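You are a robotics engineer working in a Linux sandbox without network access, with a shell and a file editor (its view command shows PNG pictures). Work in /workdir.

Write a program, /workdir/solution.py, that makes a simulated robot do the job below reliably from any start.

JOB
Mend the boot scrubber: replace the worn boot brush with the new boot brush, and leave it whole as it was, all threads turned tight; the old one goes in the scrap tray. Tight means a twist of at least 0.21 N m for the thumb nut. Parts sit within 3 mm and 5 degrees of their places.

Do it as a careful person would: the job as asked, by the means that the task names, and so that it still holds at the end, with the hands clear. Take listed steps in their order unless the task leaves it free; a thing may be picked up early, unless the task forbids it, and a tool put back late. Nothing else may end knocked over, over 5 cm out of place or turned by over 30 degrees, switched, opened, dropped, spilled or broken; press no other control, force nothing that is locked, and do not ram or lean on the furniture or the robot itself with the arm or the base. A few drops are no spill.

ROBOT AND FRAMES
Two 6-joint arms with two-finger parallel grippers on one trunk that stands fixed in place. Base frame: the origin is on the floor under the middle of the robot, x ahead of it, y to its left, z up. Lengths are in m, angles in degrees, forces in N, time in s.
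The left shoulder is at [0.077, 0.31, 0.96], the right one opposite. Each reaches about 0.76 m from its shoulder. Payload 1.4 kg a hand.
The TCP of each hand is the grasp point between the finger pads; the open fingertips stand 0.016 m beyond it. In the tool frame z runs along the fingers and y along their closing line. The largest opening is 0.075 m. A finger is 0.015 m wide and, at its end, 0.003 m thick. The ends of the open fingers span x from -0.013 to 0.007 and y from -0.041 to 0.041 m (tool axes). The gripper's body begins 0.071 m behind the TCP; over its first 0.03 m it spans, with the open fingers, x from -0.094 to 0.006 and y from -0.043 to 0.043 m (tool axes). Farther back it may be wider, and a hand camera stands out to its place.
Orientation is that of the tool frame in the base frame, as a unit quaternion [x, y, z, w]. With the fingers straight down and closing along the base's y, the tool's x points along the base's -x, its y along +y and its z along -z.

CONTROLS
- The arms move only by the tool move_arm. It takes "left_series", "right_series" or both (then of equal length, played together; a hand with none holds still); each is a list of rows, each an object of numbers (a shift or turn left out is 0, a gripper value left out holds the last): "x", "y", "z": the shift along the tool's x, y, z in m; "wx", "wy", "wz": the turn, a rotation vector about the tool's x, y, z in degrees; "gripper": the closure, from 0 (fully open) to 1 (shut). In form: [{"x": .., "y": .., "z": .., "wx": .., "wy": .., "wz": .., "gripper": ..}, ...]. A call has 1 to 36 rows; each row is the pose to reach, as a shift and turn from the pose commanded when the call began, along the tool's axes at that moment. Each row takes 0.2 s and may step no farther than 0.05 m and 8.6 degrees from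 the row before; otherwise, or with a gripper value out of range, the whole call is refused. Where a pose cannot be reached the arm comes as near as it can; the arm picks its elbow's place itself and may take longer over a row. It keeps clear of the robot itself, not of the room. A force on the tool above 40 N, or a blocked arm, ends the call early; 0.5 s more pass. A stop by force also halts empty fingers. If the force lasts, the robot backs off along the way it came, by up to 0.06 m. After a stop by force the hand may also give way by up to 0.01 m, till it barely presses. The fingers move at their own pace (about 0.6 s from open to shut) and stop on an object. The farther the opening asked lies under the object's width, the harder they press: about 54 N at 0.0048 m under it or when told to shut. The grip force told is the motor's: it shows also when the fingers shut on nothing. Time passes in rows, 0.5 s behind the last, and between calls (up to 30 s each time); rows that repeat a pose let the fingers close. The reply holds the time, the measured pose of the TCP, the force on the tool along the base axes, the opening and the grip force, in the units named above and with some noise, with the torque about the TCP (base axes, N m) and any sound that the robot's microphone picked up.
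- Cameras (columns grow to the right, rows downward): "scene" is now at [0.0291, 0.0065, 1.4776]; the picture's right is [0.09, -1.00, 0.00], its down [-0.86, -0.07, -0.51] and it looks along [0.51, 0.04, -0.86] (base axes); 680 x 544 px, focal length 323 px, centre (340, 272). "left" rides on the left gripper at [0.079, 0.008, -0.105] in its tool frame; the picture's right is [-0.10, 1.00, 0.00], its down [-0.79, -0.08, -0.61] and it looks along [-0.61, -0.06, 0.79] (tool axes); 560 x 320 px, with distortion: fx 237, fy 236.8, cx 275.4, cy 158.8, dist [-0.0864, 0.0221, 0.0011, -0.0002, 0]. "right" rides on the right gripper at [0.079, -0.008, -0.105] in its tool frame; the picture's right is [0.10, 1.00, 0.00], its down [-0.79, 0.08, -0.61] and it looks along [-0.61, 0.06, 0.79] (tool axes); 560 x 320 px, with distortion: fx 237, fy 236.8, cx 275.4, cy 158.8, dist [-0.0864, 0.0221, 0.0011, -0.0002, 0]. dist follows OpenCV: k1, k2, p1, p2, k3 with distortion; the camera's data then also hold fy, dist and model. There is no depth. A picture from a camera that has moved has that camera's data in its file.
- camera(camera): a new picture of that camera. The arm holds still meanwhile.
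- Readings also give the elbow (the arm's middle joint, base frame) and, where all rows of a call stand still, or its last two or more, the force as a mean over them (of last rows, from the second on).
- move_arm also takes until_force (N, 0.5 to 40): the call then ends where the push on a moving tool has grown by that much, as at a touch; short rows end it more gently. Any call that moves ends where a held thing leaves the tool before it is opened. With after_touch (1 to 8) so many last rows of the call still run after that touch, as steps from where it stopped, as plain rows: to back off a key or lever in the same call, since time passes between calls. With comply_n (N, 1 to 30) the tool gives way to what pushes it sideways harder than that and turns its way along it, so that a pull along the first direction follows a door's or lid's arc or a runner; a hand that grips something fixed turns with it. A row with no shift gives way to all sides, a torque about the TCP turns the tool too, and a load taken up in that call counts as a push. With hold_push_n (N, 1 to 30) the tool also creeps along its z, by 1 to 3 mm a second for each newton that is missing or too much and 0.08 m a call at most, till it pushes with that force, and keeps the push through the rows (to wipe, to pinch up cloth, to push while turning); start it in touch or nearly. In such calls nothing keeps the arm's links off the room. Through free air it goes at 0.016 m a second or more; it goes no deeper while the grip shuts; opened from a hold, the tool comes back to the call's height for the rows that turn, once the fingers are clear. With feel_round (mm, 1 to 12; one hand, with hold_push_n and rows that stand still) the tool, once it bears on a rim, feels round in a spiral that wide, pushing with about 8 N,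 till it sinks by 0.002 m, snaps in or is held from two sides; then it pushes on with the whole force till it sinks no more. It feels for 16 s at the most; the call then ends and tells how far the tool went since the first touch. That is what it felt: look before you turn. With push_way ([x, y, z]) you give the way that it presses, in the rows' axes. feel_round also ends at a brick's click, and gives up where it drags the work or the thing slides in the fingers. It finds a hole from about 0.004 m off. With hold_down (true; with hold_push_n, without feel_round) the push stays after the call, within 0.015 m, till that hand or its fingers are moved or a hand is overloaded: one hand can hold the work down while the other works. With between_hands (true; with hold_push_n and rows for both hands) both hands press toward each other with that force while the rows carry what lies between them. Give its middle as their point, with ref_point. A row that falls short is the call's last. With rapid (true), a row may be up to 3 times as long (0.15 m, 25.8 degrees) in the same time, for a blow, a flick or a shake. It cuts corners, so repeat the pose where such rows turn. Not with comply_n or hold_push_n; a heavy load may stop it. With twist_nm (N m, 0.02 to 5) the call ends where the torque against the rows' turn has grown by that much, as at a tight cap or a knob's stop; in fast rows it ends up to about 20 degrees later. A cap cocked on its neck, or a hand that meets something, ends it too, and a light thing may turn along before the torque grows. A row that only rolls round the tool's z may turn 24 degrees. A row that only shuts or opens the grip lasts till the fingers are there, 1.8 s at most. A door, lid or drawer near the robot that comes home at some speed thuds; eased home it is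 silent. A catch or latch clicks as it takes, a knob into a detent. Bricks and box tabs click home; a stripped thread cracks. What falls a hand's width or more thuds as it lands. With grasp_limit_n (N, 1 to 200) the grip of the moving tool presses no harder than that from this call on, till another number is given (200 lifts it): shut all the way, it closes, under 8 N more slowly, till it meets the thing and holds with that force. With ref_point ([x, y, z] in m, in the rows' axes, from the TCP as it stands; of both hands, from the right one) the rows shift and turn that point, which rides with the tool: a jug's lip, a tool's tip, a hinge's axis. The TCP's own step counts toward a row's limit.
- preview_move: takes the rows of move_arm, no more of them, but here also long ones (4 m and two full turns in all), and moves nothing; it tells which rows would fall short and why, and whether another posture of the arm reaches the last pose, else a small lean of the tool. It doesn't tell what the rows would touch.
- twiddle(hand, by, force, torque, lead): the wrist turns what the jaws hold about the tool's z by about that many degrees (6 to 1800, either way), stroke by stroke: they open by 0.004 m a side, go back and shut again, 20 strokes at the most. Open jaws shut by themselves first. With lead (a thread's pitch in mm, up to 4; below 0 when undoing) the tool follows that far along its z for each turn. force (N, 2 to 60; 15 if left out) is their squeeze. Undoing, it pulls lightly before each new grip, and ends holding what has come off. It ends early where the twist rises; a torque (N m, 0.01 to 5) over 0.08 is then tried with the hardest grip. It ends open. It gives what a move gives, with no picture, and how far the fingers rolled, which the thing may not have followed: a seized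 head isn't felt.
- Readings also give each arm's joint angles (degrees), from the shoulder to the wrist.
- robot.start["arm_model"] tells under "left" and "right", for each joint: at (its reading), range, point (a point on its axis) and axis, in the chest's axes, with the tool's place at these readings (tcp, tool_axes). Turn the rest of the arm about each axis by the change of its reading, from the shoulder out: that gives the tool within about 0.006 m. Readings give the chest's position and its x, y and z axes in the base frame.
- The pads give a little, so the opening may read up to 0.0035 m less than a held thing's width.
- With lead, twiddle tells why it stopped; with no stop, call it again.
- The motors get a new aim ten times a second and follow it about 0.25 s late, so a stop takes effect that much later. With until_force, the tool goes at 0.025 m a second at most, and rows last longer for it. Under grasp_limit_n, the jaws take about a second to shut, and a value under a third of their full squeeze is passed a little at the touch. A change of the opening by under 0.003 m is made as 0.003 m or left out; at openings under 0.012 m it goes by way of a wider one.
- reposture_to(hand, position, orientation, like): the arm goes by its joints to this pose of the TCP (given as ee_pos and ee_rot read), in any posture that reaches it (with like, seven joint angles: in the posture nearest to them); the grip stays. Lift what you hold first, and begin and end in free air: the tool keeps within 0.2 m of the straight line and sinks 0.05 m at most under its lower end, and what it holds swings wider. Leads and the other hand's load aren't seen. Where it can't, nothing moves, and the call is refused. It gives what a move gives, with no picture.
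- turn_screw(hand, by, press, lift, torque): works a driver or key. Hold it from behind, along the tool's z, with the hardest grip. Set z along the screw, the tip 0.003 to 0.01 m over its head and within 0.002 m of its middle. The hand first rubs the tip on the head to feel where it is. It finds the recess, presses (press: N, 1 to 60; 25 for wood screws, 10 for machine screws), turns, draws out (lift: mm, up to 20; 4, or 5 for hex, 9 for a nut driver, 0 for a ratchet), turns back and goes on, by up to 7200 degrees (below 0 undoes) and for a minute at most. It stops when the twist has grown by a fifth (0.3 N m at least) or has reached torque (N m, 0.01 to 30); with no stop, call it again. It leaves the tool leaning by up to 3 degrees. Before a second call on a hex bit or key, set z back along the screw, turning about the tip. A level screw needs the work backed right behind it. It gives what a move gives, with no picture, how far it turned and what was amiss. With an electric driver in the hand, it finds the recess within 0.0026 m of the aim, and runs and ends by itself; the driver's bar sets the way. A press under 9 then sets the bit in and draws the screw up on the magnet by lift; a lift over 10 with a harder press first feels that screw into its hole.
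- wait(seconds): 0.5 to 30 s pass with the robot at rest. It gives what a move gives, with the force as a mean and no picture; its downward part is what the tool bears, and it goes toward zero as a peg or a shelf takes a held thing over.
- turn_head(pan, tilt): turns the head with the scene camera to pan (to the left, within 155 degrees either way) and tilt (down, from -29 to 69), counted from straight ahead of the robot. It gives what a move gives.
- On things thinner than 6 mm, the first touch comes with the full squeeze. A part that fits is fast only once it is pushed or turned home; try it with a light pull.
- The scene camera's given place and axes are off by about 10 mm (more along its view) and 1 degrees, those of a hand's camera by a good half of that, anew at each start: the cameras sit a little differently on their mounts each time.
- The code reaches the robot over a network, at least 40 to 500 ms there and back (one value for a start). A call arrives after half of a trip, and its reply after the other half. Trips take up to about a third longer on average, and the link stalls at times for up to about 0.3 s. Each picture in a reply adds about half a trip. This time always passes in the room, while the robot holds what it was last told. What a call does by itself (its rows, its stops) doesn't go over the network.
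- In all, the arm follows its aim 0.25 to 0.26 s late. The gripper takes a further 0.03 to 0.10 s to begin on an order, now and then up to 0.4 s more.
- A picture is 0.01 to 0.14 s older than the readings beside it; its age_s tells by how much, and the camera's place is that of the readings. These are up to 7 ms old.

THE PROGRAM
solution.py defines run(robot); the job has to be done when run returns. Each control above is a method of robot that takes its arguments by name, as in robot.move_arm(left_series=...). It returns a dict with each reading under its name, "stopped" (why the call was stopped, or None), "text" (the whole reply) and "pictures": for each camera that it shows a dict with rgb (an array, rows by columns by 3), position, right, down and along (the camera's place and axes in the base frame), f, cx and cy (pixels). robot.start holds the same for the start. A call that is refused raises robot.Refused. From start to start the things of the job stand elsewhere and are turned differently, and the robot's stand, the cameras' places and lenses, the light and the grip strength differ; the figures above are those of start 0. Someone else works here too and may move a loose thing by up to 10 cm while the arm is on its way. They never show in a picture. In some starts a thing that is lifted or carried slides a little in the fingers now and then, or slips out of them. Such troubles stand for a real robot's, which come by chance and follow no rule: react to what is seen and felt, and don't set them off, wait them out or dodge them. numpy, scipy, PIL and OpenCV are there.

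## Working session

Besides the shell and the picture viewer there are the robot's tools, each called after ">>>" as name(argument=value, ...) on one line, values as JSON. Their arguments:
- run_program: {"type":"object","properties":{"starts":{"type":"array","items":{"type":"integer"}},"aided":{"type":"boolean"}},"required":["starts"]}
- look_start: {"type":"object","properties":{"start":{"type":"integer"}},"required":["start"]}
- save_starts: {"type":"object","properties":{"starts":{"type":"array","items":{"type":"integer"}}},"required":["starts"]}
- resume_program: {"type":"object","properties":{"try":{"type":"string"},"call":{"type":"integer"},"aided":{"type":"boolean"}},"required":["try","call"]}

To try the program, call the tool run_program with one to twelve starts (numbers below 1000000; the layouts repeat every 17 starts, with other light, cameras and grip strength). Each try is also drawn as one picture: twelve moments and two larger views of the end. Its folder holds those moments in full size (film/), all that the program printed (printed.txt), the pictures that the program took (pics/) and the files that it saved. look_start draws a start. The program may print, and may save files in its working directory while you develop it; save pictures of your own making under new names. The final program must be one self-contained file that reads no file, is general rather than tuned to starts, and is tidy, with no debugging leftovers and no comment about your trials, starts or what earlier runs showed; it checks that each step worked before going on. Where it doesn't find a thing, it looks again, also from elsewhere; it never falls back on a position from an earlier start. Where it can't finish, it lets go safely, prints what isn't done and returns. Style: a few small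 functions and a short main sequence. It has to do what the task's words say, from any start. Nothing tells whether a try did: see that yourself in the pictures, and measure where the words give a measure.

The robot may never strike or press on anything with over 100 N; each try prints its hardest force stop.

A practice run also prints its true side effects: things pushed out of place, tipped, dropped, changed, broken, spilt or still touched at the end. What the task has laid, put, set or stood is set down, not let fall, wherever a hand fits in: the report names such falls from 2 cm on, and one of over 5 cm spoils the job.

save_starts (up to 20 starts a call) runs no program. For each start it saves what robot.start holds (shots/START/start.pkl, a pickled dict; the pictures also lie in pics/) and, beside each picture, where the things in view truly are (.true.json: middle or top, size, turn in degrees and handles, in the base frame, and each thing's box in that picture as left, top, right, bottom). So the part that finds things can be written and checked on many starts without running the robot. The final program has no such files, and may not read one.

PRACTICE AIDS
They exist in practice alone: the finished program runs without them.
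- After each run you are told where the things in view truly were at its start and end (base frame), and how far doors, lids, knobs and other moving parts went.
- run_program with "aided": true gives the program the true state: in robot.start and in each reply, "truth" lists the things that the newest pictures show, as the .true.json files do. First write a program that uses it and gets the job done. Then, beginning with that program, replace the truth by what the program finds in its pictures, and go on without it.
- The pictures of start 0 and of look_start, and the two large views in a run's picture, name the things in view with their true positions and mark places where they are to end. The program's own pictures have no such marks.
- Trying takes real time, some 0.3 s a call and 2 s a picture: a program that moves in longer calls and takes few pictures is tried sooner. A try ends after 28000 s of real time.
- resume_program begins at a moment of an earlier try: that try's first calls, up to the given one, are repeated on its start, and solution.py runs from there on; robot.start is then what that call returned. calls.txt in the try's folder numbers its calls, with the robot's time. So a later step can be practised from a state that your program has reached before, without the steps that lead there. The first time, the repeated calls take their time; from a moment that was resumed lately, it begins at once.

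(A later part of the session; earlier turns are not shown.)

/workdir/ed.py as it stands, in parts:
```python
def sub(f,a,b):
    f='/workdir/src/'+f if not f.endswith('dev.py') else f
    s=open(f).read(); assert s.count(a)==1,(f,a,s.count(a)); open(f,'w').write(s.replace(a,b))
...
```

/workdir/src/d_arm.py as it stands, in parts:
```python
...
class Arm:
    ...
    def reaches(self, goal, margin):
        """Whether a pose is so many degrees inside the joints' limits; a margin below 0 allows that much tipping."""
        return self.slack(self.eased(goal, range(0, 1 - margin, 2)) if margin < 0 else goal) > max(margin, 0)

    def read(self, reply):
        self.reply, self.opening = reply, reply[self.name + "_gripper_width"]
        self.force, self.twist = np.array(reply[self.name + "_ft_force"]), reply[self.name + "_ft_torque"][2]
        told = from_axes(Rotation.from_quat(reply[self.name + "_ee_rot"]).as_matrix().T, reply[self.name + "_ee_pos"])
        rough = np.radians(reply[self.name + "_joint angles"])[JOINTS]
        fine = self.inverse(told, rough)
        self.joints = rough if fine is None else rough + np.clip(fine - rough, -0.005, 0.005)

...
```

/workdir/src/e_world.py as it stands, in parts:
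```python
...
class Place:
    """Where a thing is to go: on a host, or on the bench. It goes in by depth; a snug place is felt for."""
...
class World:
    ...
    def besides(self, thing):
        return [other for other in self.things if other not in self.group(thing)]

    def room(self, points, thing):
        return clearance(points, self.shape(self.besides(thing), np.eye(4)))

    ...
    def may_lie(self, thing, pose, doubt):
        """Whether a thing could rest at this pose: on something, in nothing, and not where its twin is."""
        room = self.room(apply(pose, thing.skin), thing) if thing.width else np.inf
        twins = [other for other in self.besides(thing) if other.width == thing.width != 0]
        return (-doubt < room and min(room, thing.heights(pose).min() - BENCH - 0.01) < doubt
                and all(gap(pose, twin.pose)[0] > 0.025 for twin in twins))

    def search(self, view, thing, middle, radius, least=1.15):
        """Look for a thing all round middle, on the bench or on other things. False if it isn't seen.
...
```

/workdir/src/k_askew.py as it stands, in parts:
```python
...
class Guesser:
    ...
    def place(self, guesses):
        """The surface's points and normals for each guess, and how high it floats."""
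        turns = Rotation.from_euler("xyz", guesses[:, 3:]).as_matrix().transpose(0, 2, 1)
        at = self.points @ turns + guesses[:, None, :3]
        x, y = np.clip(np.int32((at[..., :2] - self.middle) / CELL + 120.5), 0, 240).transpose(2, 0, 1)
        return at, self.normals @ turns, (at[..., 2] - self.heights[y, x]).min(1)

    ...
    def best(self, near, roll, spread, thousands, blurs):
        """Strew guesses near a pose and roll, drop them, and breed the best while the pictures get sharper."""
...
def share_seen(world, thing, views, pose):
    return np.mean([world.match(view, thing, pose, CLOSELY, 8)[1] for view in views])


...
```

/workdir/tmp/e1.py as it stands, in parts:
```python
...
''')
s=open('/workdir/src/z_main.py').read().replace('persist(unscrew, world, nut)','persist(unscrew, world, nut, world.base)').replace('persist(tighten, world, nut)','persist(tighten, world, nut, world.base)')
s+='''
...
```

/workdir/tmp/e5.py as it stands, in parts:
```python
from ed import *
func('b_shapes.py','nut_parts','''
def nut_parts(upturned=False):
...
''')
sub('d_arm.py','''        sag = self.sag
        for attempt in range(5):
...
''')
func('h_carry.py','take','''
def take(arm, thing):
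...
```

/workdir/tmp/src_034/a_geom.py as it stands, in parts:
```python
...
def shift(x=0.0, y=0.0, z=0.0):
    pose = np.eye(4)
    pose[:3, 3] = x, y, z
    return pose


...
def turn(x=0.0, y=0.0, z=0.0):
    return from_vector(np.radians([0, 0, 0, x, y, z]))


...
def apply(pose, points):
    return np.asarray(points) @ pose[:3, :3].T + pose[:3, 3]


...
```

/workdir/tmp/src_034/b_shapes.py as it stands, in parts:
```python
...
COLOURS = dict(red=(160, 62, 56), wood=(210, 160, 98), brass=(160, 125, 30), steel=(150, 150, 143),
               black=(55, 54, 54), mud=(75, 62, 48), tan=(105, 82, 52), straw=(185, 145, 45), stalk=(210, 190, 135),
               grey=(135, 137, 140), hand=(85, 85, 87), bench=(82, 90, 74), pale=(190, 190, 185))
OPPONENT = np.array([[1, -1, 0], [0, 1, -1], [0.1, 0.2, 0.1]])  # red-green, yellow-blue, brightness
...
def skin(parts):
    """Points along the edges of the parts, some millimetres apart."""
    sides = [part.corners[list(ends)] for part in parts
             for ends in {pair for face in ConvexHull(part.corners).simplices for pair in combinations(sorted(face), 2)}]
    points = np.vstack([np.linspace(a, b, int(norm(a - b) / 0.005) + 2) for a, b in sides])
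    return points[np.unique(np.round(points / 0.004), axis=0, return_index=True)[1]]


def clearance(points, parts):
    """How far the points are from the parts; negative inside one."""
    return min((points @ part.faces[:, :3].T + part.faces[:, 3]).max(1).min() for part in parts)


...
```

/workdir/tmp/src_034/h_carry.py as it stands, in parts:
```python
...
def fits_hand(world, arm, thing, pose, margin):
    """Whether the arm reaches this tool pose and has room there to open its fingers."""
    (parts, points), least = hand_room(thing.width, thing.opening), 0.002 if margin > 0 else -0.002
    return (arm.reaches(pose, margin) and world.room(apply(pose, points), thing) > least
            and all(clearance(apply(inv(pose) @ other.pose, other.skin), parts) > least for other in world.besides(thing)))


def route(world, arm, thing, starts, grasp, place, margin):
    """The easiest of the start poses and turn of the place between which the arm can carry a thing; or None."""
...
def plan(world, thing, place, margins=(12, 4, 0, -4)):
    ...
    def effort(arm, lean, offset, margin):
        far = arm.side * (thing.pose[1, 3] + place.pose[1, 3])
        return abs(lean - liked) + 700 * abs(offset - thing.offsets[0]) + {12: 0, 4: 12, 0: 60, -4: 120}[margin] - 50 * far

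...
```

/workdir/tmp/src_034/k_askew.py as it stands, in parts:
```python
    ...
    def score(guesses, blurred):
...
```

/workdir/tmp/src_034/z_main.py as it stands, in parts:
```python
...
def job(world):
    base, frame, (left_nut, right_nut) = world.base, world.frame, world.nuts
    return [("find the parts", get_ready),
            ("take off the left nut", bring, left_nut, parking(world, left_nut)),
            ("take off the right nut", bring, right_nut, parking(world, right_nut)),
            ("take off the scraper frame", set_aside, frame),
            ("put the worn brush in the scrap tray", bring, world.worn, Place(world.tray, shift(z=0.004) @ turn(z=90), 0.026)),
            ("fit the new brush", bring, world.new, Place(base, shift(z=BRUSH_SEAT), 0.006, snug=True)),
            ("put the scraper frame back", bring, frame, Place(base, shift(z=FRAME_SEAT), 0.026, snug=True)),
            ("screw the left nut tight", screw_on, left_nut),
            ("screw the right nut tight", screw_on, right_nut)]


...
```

```bash
cd /workdir && cat merge.py && python merge.py tmp/x.py && awk 'length>120{print FILENAME": "FNR": "length}' tmp/x.py | wc -l && awk 'length>120{print FNR": "length": "$0}' tmp/x.py; python -m pyflakes tmp/x.py 2>&1 | head; cat src/c_vision.py
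```

```text
"""the tidy single file: the sources without the DEBUG calls"""
import dev,re,sys
s=dev.source()
s=re.sub(r'^[ ]*(if [^\n]*: )?DEBUG\(.*\n','',s,flags=re.M)
assert 'DEBUG' not in s
open(sys.argv[1] if len(sys.argv)>1 else 'solution.py','w').write(s.rstrip()+'\n')
compile(s,'s','exec'); print(s.count('\n'),'lines; longest',max(map(len,s.split('\n'))))
1605 lines; longest 131
14
105: 121:              for ends in {pair for face in ConvexHull(part.corners).simplices for pair in combinations(sorted(face), 2)}]
277: 125:     behind = np.array([np.where(np.isfinite(outside.min(0))[:, None], colours[outside.argmin(0)], OPPONENT @ COLOURS[ground])
303: 121:     return uv + (along[best[2]] + np.clip(fine, -0.5, 0.5))[:, None] * normal, np.clip((score[best] - 0.06) / 0.15, 0, 1)
914: 123:             and all(clearance(apply(inv(pose) @ other.pose, other.skin), parts) > least for other in world.besides(thing)))
922: 127:     ends = [end for end in map(place.turned, thing.turns) if starts and fits_hand(world, arm, thing, end.pose @ grasp, margin)]
935: 123:         return abs(lean - liked) + 700 * abs(offset - thing.offsets[0]) + {12: 0, 4: 12, 0: 60, -4: 120}[margin] - 50 * far
1032: 122:     routes = (route(world, arm, arm.load, [arm.pose @ inv(arm.grasp)], arm.grasp, place, margin) for margin in (4, 0, -6))
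1387: 121:     return points[outside], normals[outside], np.repeat(range(len(parts)), [hull.nsimplex for hull in hulls])[k][outside]
1391: 122:     """Over the grid of rays: how much better each part's colour fits than what else is there, and how far off that is."""
1446: 123:             share = np.maximum((facing * towards).sum(2), 0) / norm(towards, axis=2) * (seen[..., 2] < depth[y, x] + 0.005)
1476: 124:         return share_seen(world, thing, views, pose) + 0.03 * likeness - 0.3 * (not world.may_lie(thing, pose, 0.008)), pose
1493: 131:         if any(world.search(view, thing, middle, 0.2, 1) for view in views) and share_seen(world, thing, views, thing.pose) > 0.93:
1528: 121:         if clearance(apply(inv(grasp), thing.skin), parts) > 0 and apply(thing.pose @ grasp, points)[:, 2].min() > BENCH:
1584: 127:             ("put the worn brush in the scrap tray", bring, world.worn, Place(world.tray, shift(z=0.004) @ turn(z=90), 0.026)),
python3.13: No module named pyflakes
# ---------------------------------------------------------------- fitting shapes to pictures

CELL = 0.003  # the grain of maps of the bench


class View:
    """A picture with its lens and the camera's pose."""

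    def __init__(self, picture):
        self.rgb, self.hand = picture["rgb"], []
        self.pose = from_axes([picture[k] for k in ("right", "down", "along")], picture["position"])
        self.focal = np.array([picture["f"], picture.get("fy", picture["f"])])
        self.centre = np.array([picture["cx"], picture["cy"]])
        self.lens = np.array(picture.get("dist", np.zeros(5)), float)
        self.colour = cv2.GaussianBlur((self.rgb @ OPPONENT.T).astype(np.float32), (0, 0), 0.6)

    def pixels(self, points):
        x, y = np.moveaxis(points[..., :2] / np.maximum(points[..., 2:], 1e-3), -1, 0)
        k1, k2, p1, p2, k3 = self.lens
        r = np.minimum(x * x + y * y, 4)
        g = 1 + r * (k1 + r * (k2 + r * k3))
        return np.stack([x * g + 2 * p1 * x * y + p2 * (r + 2 * x * x),
                         y * g + 2 * p2 * x * y + p1 * (r + 2 * y * y)], -1) * self.focal + self.centre

    def shows(self, points, margin=4):
        uv = self.pixels(points)
        return ((uv > margin) & (uv < np.array(self.rgb.shape[1::-1]) - margin - 1)).all(-1) & (points[..., 2] > 0.02)

    def sample(self, uv):
        return cv2.remap(self.colour, uv.astype(np.float32), None, cv2.INTER_LINEAR, borderMode=cv2.BORDER_REPLICATE)

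    def black_out(self, parts):
        """Blank what these parts, given in the camera's frame, cover."""
        for part in parts:
            if part.corners[:, 2].min() > 0.03:
                cv2.fillConvexPoly(self.colour, cv2.convexHull(np.int32(self.pixels(part.corners))), 0)

    def from_above(self, middle, cells):
        """The picture as a map of the plane through middle, so many cells to each side; and what it covers."""
        x, y = np.mgrid[-cells:cells + 1, -cells:cells + 1][::-1] * CELL
        points = apply(inv(self.pose) @ middle, np.stack([x, y, 0 * x], -1))
        return self.sample(self.pixels(points)), self.shows(points)


def depth_to(part, rays):
    """How far each ray from the origin goes before it enters the part (infinite if it misses)."""
    slope = rays @ part.faces[:, :3].T
    reach = -part.faces[:, 3] / np.where(slope == 0, 1e-12, slope)
    enter, leave = np.where(slope < 0, reach, -np.inf).max(1), np.where(slope >= 0, reach, np.inf).min(1)
    return np.where((enter < leave) & (leave > 0), enter, np.inf)


def outline(part, step):
    """Points on the part's outline as seen from the origin, step radians apart, with outward normals."""
    points, towards = part.corners, -part.faces[np.argmax(part.faces[:, 3]), :3]
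    if not part.sharp or (points @ towards).min() <= 0:
        return np.zeros((0, 6))
    flat = points @ np.linalg.svd([towards])[2][1:].T / (points @ towards)[:, None]
    start = points[cv2.convexHull((flat * 1000).astype(np.float32), returnPoints=False)[:, 0]]
    end = np.roll(start, -1, axis=0)
    normals = np.cross(start, end)
    length = norm(normals, axis=1) / norm(start, axis=1) / norm(end, axis=1)
    ends = np.cumsum(length)
    at = np.arange(step / 2, ends[-1], step)
    k = np.searchsorted(ends, at)
    t = ((ends[k] - at) / length[k])[:, None]
    normals = normals[k] / norm(normals[k], axis=1, keepdims=True)
    return np.c_[start[k] * t + end[k] * (1 - t), -normals * np.sign(normals @ points.mean(0))[:, None]]


def visible_edges(view, parts, others):
    """Outline points that nothing hides, their normals in the picture, and the colours to both sides.

    Where nothing known lies behind a point, it may be the dark bench or something pale."""
    pixel, scene = 1 / view.focal[0], parts + others
    rims = [outline(part, 3 * pixel) for part in parts]
    owner, rims = np.repeat(np.arange(len(parts)), [len(r) for r in rims]), np.vstack(rims)
    seen = view.shows(rims[:, :3])
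    points, outward, owner = rims[seen, :3], rims[seen, 3:], owner[seen]
    rays = points / norm(points, axis=1, keepdims=True)
    inside, outside = (np.array([depth_to(part, rays + s * 1.5 * pixel * outward) for part in scene]) for s in (-1, 1))
    colours = np.array([part.colour for part in scene])
    behind = np.array([np.where(np.isfinite(outside.min(0))[:, None], colours[outside.argmin(0)], OPPONENT @ COLOURS[ground])
                       for ground in ("bench", "pale")])
    keep = ((inside.argmin(0) == owner) & np.isfinite(inside.min(0)) & (outside.min(0) > norm(points, axis=1) - 0.004)
            & (norm(colours[owner] - behind, axis=2).max(0) > 20))
    uv = view.pixels(points)
    normal = (view.pixels(points + 1e-4 * np.cross(outward, rays)) - uv)[:, ::-1] * [1, -1]
    normal *= np.sign(((view.pixels(points + 1e-4 * outward) - uv) * normal).sum(1, keepdims=True))
    return points[keep], normal[keep] / norm(normal[keep], axis=1, keepdims=True), colours[owner[keep]], behind[:, keep]


def match_edges(view, uv, normal, front, behind, reach):
    """Search along each normal for the expected colour step, in light or shade: where it is, and how clear."""
    along = np.arange(-reach - 1, reach + 1.01, 0.5)
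    lines = uv[:, None] + along[:, None] * normal[:, None]
    colour = np.mean([view.sample(lines + side * normal[:, None, ::-1] * [1, -1]) for side in (-1.5, 0, 1.5)], 0)
    step = (front - behind)[:, :, None]
    size = np.maximum(norm(step, axis=3, keepdims=True), 20)
    light = np.clip((colour[:, :-4] + colour[:, 4:])[..., 2] / (front + behind)[..., 2:], 0.4, 1.3)
    change = (colour[:, :-4] - colour[:, 4:]) / size
    like = (change * step / size).sum(3)
    unlike = np.sqrt(np.maximum((change ** 2).sum(3) - like ** 2, 0))
    left, middle, right, along = like[..., :-2], like[..., 1:-1], like[..., 2:], along[3:-3]
    score = np.minimum((like - unlike / 2) / light, 0.35)[..., 1:-1] * (1 - 0.4 * (along / reach) ** 2)
    score = np.where((middle >= left) & (middle > right), score, -1)
    best = score.max(2).argmax(0), np.arange(len(uv)), score.max(0).argmax(1)
    fine = (left - right)[best] / np.minimum((left + right - 2 * middle)[best], -1e-6) / 4
    return uv + (along[best[2]] + np.clip(fine, -0.5, 0.5))[:, None] * normal, np.clip((score[best] - 0.06) / 0.15, 0, 1)


def fit_outline(view, parts, guess, spread, others=(), reach=12):
    """Pose of the parts in the camera's frame, near guess, and the share of their outline that was found.

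    spread is the doubt about guess, in mm and degrees along the parts' own axes."""
    DEBUG("input", view, parts, guess, spread, others, reach)
    prior = np.diag(np.r_[np.array(spread[:3]) / 1000, np.radians(spread[3:])] ** -2.0)
    pose, nudges = guess, [from_vector(e) for e in np.eye(6) * 1e-5]
    for reach in np.r_[np.geomspace(reach, 4, 3 + int(reach / 5)), 4]:
        points, normal, front, behind = visible_edges(view, [part.at(pose) for part in parts], list(others))
        if len(points) < 10:
            return guess, 0.0
        found, clear = match_edges(view, view.pixels(points), normal, front, behind, reach)
        local, blur = apply(inv(pose), points), np.maximum(0.6, 0.0004 * view.focal[0] / points[:, 2])

        def misses(at):
            return ((view.pixels(apply(at, local)) - found) * normal).sum(1)

        for scale in np.maximum(blur, reach / np.array([[2], [4], [6], [8]])):
            miss = misses(pose)
            slope = np.array([misses(pose @ nudge) - miss for nudge in nudges]) * 1e5
            weighted = slope * clear / (scale ** 2 + miss ** 2) / 4
            pull = weighted @ miss + prior @ to_vector(inv(guess) @ pose)
            pose = pose @ from_vector(-np.linalg.solve(weighted @ slope.T + prior, pull))
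    DEBUG("fit", view, view.pixels(apply(pose, local)), (clear > 0.2) & (abs(misses(pose)) < 2 * blur))
    return pose, np.mean((clear > 0.2) & (abs(misses(pose)) < 2 * blur))


def plan_of(parts):
    """A map of the parts with a rim of bare bench."""
    half = (abs(np.vstack([part.corners for part in parts])[:, :2]).max(0) / CELL).astype(int) + 4
    plan = np.full((*(2 * half[::-1] + 1), 3), OPPONENT @ COLOURS["bench"], np.float32)
    for part in sorted(parts, key=lambda part: part.corners[:, 2].max()):
        rim = cv2.convexHull(np.int32(np.round(part.corners[:, :2] / CELL + half)))
        cv2.fillConvexPoly(plan, rim, part.colour.tolist())
    return cv2.GaussianBlur(plan, (0, 0), 1)


def likely_places(view, parts, middle, radius, count=6):
    """Level poses within radius of middle where the picture is most like the parts, the best first."""
    plan, height = plan_of(parts), np.mean([part.corners[:, 2].max() for part in parts])
    contrast, found = np.sum((plan - plan.mean((0, 1))) ** 2), []
    for yaw in range(0, 180 if plan.shape[0] != plan.shape[1] else 1, 6):
        seen = view.from_above(middle @ turn(z=yaw) @ shift(z=height), int(radius / CELL) + max(plan.shape) // 2)[0]
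        likeness, strength = (cv2.matchTemplate(seen, plan, way) for way in (cv2.TM_CCOEFF_NORMED, cv2.TM_CCOEFF))
        score = likeness * np.clip(strength / contrast / 0.25, 0, 1)
        for cell in np.argwhere((score == cv2.dilate(score, np.ones((9, 9)))) & (score > 0.2)):
            x, y = (cell - np.array(score.shape) // 2)[::-1] * CELL
            if np.hypot(x, y) < radius:
                found.append((score[tuple(cell)], middle @ turn(z=yaw) @ shift(x, y)))
    places = []
    for score, pose in sorted(found, key=lambda f: -f[0]):
        if len(places) < count and all(gap(pose, other)[0] > 0.025 for _, other in places):
            places.append((score, pose))
    return places


def brass_map(view, middle, cells):
    """A map of how much each spot looks like a nut: a small patch of deep yellow, or of glare."""
    seen, covered = view.from_above(middle, cells)
    red, green, blue = cv2.split(seen @ inv(OPPONENT).T + 5)
    yellow = np.float32(covered & ((blue < 0.5 * green) & (0.55 * red < green) & (green < red) | (red > 250)))
    return cv2.GaussianBlur(yellow, (0, 0), 3) - cv2.GaussianBlur(yellow, (0, 0), 9)


def bare_bench(view, middle, cells):
    """A map of how far each spot of the plain green bench top is from anything else."""
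    seen, covered = view.from_above(middle, cells)
    rgb = seen @ inv(OPPONENT).T / np.percentile(view.rgb, 88, axis=(0, 1))
    tone = cv2.GaussianBlur(np.log(np.maximum(rgb, 0.01)), (0, 0), 1.5)
    green = covered & (tone @ [-0.5, 1, -0.5] > 0.06)
    rough = cv2.morphologyEx(tone.mean(2), cv2.MORPH_GRADIENT, np.ones((3, 3))) > 0.13
    bare = green & ~rough & (abs(tone - np.median(tone[green], 0)).max(2) < 0.4)
    return cv2.distanceTransform(cv2.medianBlur(np.uint8(bare), 5), cv2.DIST_L2, 5) * CELL
```

```bash
cd /workdir && head -12 tmp/x.py && python - <<'E'
from ed import *
sub('b_shapes.py','''    sides = [part.corners[list(ends)] for part in parts
             for ends in {pair for face in ConvexHull(part.corners).simplices for pair in combinations(sorted(face), 2)}]
''','''    sides = [part.corners[list(ends)] for part in parts
             for ends in {two for face in ConvexHull(part.corners).simplices for two in combinations(sorted(face), 2)}]
''')
sub('c_vision.py','''    behind = np.array([np.where(np.isfinite(outside.min(0))[:, None], colours[outside.argmin(0)], OPPONENT @ COLOURS[ground])
                       for ground in ("bench", "pale")])
''','''    backed = np.isfinite(outside.min(0))[:, None]
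    behind = np.array([np.where(backed, colours[outside.argmin(0)], OPPONENT @ COLOURS[c]) for c in ("bench", "pale")])
''')
sub('c_vision.py','''    return uv + (along[best[2]] + np.clip(fine, -0.5, 0.5))[:, None] * normal, np.clip((score[best] - 0.06) / 0.15, 0, 1)
''','''    offset = along[best[2]] + np.clip(fine, -0.5, 0.5)
    return uv + offset[:, None] * normal, np.clip((score[best] - 0.06) / 0.15, 0, 1)
''')
sub('h_carry.py','''    return (arm.reaches(pose, margin) and world.room(apply(pose, points), thing) > least
            and all(clearance(apply(inv(pose) @ other.pose, other.skin), parts) > least for other in world.besides(thing)))
''','''    others = (apply(inv(pose) @ other.pose, other.skin) for other in world.besides(thing))
    return (arm.reaches(pose, margin) and world.room(apply(pose, points), thing) > least
            and all(clearance(other, parts) > least for other in others))
''')
sub('h_carry.py','''    ends = [end for end in map(place.turned, thing.turns) if starts and fits_hand(world, arm, thing, end.pose @ grasp, margin)]
''','''    ends = [end for end in map(place.turned, thing.turns)
            if starts and fits_hand(world, arm, thing, end.pose @ grasp, margin)]
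''')
sub('h_carry.py','''        return abs(lean - liked) + 700 * abs(offset - thing.offsets[0]) + {12: 0, 4: 12, 0: 60, -4: 120}[margin] - 50 * far
''','''        strain = {12: 0, 4: 12, 0: 60, -4: 120}[margin]
        return abs(lean - liked) + 700 * abs(offset - thing.offsets[0]) + strain - 50 * near
''')
sub('h_carry.py','''        far = arm.side *''','''        near = arm.side *''')
sub('h_carry.py','''    routes = (route(world, arm, arm.load, [arm.pose @ inv(arm.grasp)], arm.grasp, place, margin) for margin in (4, 0, -6))
''','''    held = arm.pose @ inv(arm.grasp)
    routes = (route(world, arm, arm.load, [held], arm.grasp, place, margin) for margin in (4, 0, -6))
''')
sub('k_askew.py','''    return points[outside], normals[outside], np.repeat(range(len(parts)), [hull.nsimplex for hull in hulls])[k][outside]
''','''    owners = np.repeat(range(len(parts)), [hull.nsimplex for hull in hulls])[k]
    return points[outside], normals[outside], owners[outside]
''')
sub('k_askew.py','''Over the grid of rays: how much better each part's colour fits than what else is there, and how far off that is.''','''For each ray of the grid: how much better each part's colour fits than what else is there, and how far that is.''')
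sub('k_askew.py','''            share = np.maximum((facing * towards).sum(2), 0) / norm(towards, axis=2) * (seen[..., 2] < depth[y, x] + 0.005)
            total += (np.array([cv2.GaussianBlur(fit, (0, 0), blur) for fit in fits])[self.owner, y, x] * share).mean(1)
''','''            shown = np.maximum((facing * towards).sum(2), 0) * (seen[..., 2] < depth[y, x] + 0.005)
            blurred = np.array([cv2.GaussianBlur(fit, (0, 0), blur) for fit in fits])
            total += (blurred[self.owner, y, x] * shown / norm(towards, axis=2)).mean(1)
''')
sub('k_askew.py','''        return share_seen(world, thing, views, pose) + 0.03 * likeness - 0.3 * (not world.may_lie(thing, pose, 0.008)), pose
''','''        unlikely = not world.may_lie(thing, pose, 0.008)
        return share_seen(world, thing, views, pose) + 0.03 * likeness - 0.3 * unlikely, pose
''')
sub('k_askew.py','''        if any(world.search(view, thing, middle, 0.2, 1) for view in views) and share_seen(world, thing, views, thing.pose) > 0.93:
''','''        found = any(world.search(view, thing, middle, 0.2, 1) for view in views)
        if found and share_seen(world, thing, views, thing.pose) > 0.93:
''')
sub('k_askew.py','''        if clearance(apply(inv(grasp), thing.skin), parts) > 0 and apply(thing.pose @ grasp, points)[:, 2].min() > BENCH:
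''','''        lowest = apply(thing.pose @ grasp, points)[:, 2].min()
        if lowest > BENCH and clearance(apply(inv(grasp), thing.skin), parts) > 0:
''')
sub('z_main.py','''    return [("find the parts", get_ready),''','''    scrap = Place(world.tray, shift(z=0.004) @ turn(z=90), 0.026)
    return [("find the parts", get_ready),''')
sub('z_main.py','''world.worn, Place(world.tray, shift(z=0.004) @ turn(z=90), 0.026)),''','''world.worn, scrap),''')
E
grep -n "def source" -A8 dev.py; python merge.py tmp/x.py; awk 'length>120{print FNR": "length": "$0}' tmp/x.py
cat > unused.py <<'E'
import ast,sys,collections
s=open(sys.argv[1]).read(); t=ast.parse(s)
loads=collections.Counter(n.id for n in ast.walk(t) if isinstance(n,ast.Name) and isinstance(n.ctx,ast.Load))
attrs=collections.Counter(n.attr for n in ast.walk(t) if isinstance(n,ast.Attribute) and isinstance(n.ctx,ast.Load))
for n in ast.walk(t):
    if isinstance(n,(ast.FunctionDef,ast.ClassDef)) and not loads[n.name] and not attrs[n.name] and not n.name.startswith('__'): print('unused def',n.name)
    if isinstance(n,(ast.Import,ast.ImportFrom)):
        for a in n.names:
            if not loads[a.asname or a.name]: print('unused import',a.name)
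    if isinstance(n,ast.Attribute) and isinstance(n.ctx,ast.Store) and not attrs[n.attr]: print('unused attr',n.attr)
    if isinstance(n,ast.FunctionDef):
        L={m.id for m in ast.walk(n) if isinstance(m,ast.Name) and isinstance(m.ctx,ast.Load)}
        S={m.id for m in ast.walk(n) if isinstance(m,ast.Name) and isinstance(m.ctx,ast.Store)}|{a.arg for a in n.args.args}
        if S-L-{'_','self'}: print(n.name,S-L-{'_','self'})
for n in t.body:
    if isinstance(n,ast.Assign):
        for m in ast.walk(n):
            if isinstance(m,ast.Name) and isinstance(m.ctx,ast.Store) and not loads[m.id]: print('unused global',m.id)
E
python unused.py tmp/x.py
```

```text
from contextlib import suppress
from copy import copy
from functools import cache
from itertools import combinations, product

import cv2
import numpy as np
from numpy.linalg import inv, norm
from scipy.optimize import least_squares
from scipy.spatial import ConvexHull
from scipy.spatial.transform import Rotation

3:def source(): return ''.join(open(f).read() for f in sorted(glob.glob('/workdir/src/*.py')))
4-N=[0]; LOGF=[None]; FITS=[]
5-def log(*a):
6-    if LOGF[0] is None: LOGF[0]=open('dbg.txt','a')
7-    with np.printoptions(precision=2,suppress=True,linewidth=200):
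8-        print(*a,file=LOGF[0],flush=True)
9-def overlay(view,uv,ok,s=2):
10-    im=cv2.resize(view.rgb[:,:,::-1],None,fx=s,fy=s,interpolation=cv2.INTER_CUBIC)
11-    for p,o in zip(uv,ok):
1616 lines; longest 121
1397: 121:     """For each ray of the grid: how much better each part's colour fits than what else is there, and how far that is."""
unused attr force
```

```bash
cd /workdir && grep -n "\.force" dev.py tmp/*.py | cut -c1-200; python - <<'E'
from ed import *
sub('k_askew.py','''For each ray of the grid: how much better each part's colour fits than what else is there, and how far that is.''','''Along each ray: how much better each part's colour fits than what else is there, and how far off that is.''')
sub('d_arm.py','''        self.force, self.twist = np.array(reply[self.name + "_ft_force"]), reply[self.name + "_ft_torque"][2]
''','''        self.twist = reply[self.name + "_ft_torque"][2]
''')
s=open('src/a_geom.py').read()
open('src/a_geom.py','w').write('''"""Replace the worn brush of the boot scrubber.

Things are found by fitting their outlines to pictures. The hand cameras first show what the arms' readings are off
by; after that every grip and every placing is aimed and checked by sight, and is begun again after a mishap.
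"""
'''+s)
E
cat dev.py | sed -n 12,200p | cut -c1-220
```

```text
dev.py:28:        MOVES.append((arm.name,arm.aim,arm.joints,n,opt,arm.load and arm.load.name,arm.closure,arm.force,r['time_s']))
dev.py:30:        log('  t%.1f'%r['time_s'],arm.name[0],'n',n,arm.pose[:3,3]*1000,'F',arm.force,'Tz',r[arm.name+'_ft_torque'][2],'w',round(arm.opening*1000,1),'g',r[arm.name+'_grip_force'],opt or '',*
tmp/merged.py:430:        self.force, self.twist = np.array(reply[self.name + "_ft_force"]), reply[self.name + "_ft_torque"][2]
tmp/x.py:472:        self.force, self.twist = np.array(reply[self.name + "_ft_force"]), reply[self.name + "_ft_torque"][2]
        cv2.circle(im,tuple((((p+0.5)*s-0.5)*16).astype(int)),16,(0,255,0) if o else (255,0,255),-1,cv2.LINE_AA,4)
    return im
MOVES=[]; SAVE=[True]; LAST=[0]
def DEBUG(kind,*a):
    if kind=='fit':
        FITS.append(a); del FITS[:-40]
        if SAVE[0]:
            N[0]+=1; os.makedirs('fits',exist_ok=True); cv2.imwrite('fits/%03d.jpg'%N[0],overlay(*a),[1,80]); LAST[0]=(N[0],len(a[2]))
    elif kind=='input':
        if SAVE[0]:
            v=a[0]; os.makedirs('fits',exist_ok=True)
            if getattr(v,'file',None) is None: v.file='fits/v%03d.png'%(N[0]+1); cv2.imwrite(v.file,v.rgb[:,:,::-1])
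            pk=lambda P:[p.__dict__ for p in P]
            pickle.dump(({k:x for k,x in v.__dict__.items() if k not in('rgb','colour','hand')},pk(a[1]),a[2],a[3],pk(a[4]),a[5]),open('fits/%03d.pkl'%(N[0]+1),'wb'))
    elif kind=='move':
        arm,opt,n=a; r=arm.reply
        MOVES.append((arm.name,arm.aim,arm.joints,n,opt,arm.load and arm.load.name,arm.closure,arm.force,r['time_s']))
        ex=[l for l in r['text'].split('\n') if not l.startswith(('left_','right_','time','chest','head','left joints','right joints'))]
        log('  t%.1f'%r['time_s'],arm.name[0],'n',n,arm.pose[:3,3]*1000,'F',arm.force,'Tz',r[arm.name+'_ft_torque'][2],'w',round(arm.opening*1000,1),'g',r[arm.name+'_grip_force'],opt or '',*ex)
    else:
        log(kind,*a,*(['fit',LAST[0]] if kind=='look' else []))
        if kind=='askew' and ROBOT[0]: log('    truth',short(ROBOT[0].seen,a[0].split()[-1 if 'frame' in a[0] else 0]),short(ROBOT[0].seen,'scrubber base'))
        if kind in('lies','spots'): log('    truth',[t for t in short(ROBOT[0].seen,'nut')])
        if kind in('put','MISHAP','aligned','found') and ROBOT[0]: log('    truth',ROBOT[0].n,*short(ROBOT[0].last if kind=='put' else ROBOT[0].seen,'scrubber base','boot','frame','nut','tray'))
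def load(g):
    g['DEBUG']=DEBUG; g['log']=log
    exec(compile(source(),'joined','exec'),g)
class Proxy:
    """counts calls; keeps the newest truth"""
    def __init__(s,robot,n=0):
        s.r=robot; s.n=n; s.start=robot.start; s.Refused=robot.Refused; s.truth={}; s.seen={}; s.note(robot.start)
    def note(s,rep):
        for t in rep.get('truth') or []:
            k=t['name']
            if k=='thumb nut':
                old=[kk for kk in s.truth if kk.startswith('nut')]
                near=[kk for kk in old if np.linalg.norm(np.array(s.truth[kk]['centre'])-t['centre'])<0.02]
                k=near[0] if near else 'nut%d'%len(old)
            s.truth[k]=t
        s.last=rep
        if rep.get('truth'): s.seen=rep
    def __getattr__(s,k):
        f=getattr(s.r,k)
        def g(**a):
            rep=f(**a); s.n+=1; s.note(rep); return rep
        return g
def short(rep,*keys):
    return [(t['name'][:9],*[round(c*1000) for c in t['centre']],t.get('yaw'),t.get('tilt')) for t in rep.get('truth') or [] if 'centre' in t and any(k in t['name'] for k in keys)]
def save(world,tag):
    ix=lambda t: None if t is None else world.things.index(t)
    st={'n':world.robot.n,'arms':[{k:v for k,v in a.__dict__.items() if k not in('robot','reply')}|{'load':ix(a.load)} for a in world.arms],
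        'poses':[(t.pose,ix(t.host),t.seated) for t in world.things],'extra':{k:v for k,v in world.__dict__.items() if isinstance(v,(np.ndarray,float,int))}}
    pickle.dump(st,open('state_%s.pkl'%tag,'wb')); log('== saved',tag,'call',world.robot.n)
def restore(g,robot,path):
    st=pickle.load(open(path,'rb'))
    class R: start=pickle.load(open(os.path.dirname(path)+'/start.pkl','rb'))
    pickle.dump(R.start,open('start.pkl','wb'))
    w=g['World'](R); w.robot=Proxy(robot,st['n']); th=lambda i: None if i is None else w.things[i]
    for a,d in zip(w.arms,st['arms']): d.pop('limits',0); a.__dict__.update(d); a.robot=w.robot; a.load=th(a.load)
    for t,(p,h,*s) in zip(w.things,st['poses']): t.pose=p; t.host=th(h); t.seated=s[0] if s else t is w.worn
    w.__dict__.update(st['extra']); r=w.robot.wait(seconds=.5)
    for a in w.arms: a.read(r)
    return w
def main(g,robot,resume=None,first=0,last=99):
    import traceback
    if resume: w=restore(g,robot,resume)
    else: pickle.dump(robot.start,open('start.pkl','wb')); w=g['World'](Proxy(robot))
    ROBOT[0]=w.robot
    for i,(name,f,*a) in enumerate(g['job'](w)):
        if not first<=i<=last: continue
        log('=====',i,name)
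        try: f(w,*a)
        except Exception as e: log('FAILED',i,name,repr(e),traceback.format_exc()[-700:]); print('FAILED',name,e); break
        save(w,str(i))
    else: log('ALL DONE')
    pickle.dump(MOVES,open('moves.pkl','wb'))
    for a in w.arms: g['let_go'](a); g['go_home'](a)
    w.robot.camera(camera='scene')
ROBOT=[None]
def midway(g,robot,run,state,call,t):
    """the world of a saved state, with the arms as they were commanded at time t"""
    w=restore(g,robot,f'/workdir/runs/{run}/state_{state}.pkl'); w.robot.n=call+1; ROBOT[0]=w.robot
    M=pickle.load(open(f'/workdir/runs/{run}/moves.pkl','rb'))
    for a in w.arms:
        m=[m for m in M if m[0]==a.name and m[-1]<=t+.06][-1]; a.aim,a.closure,a.load=m[1],m[6],None; a.drag=a.drag*0; a.sag=a.aim-a.joints
    return w
```

```bash
cd /workdir && sed -i "s/arm.closure,arm.force,/arm.closure,np.array(r[arm.name+'_ft_force']),/; s/'F',arm.force,/'F',np.array(r[arm.name+'_ft_force']),/" dev.py && python merge.py && python unused.py solution.py && cp -r src tmp/src_036 && cp solution.py tmp/sol_036.py
```

```text
1621 lines; longest 120
```

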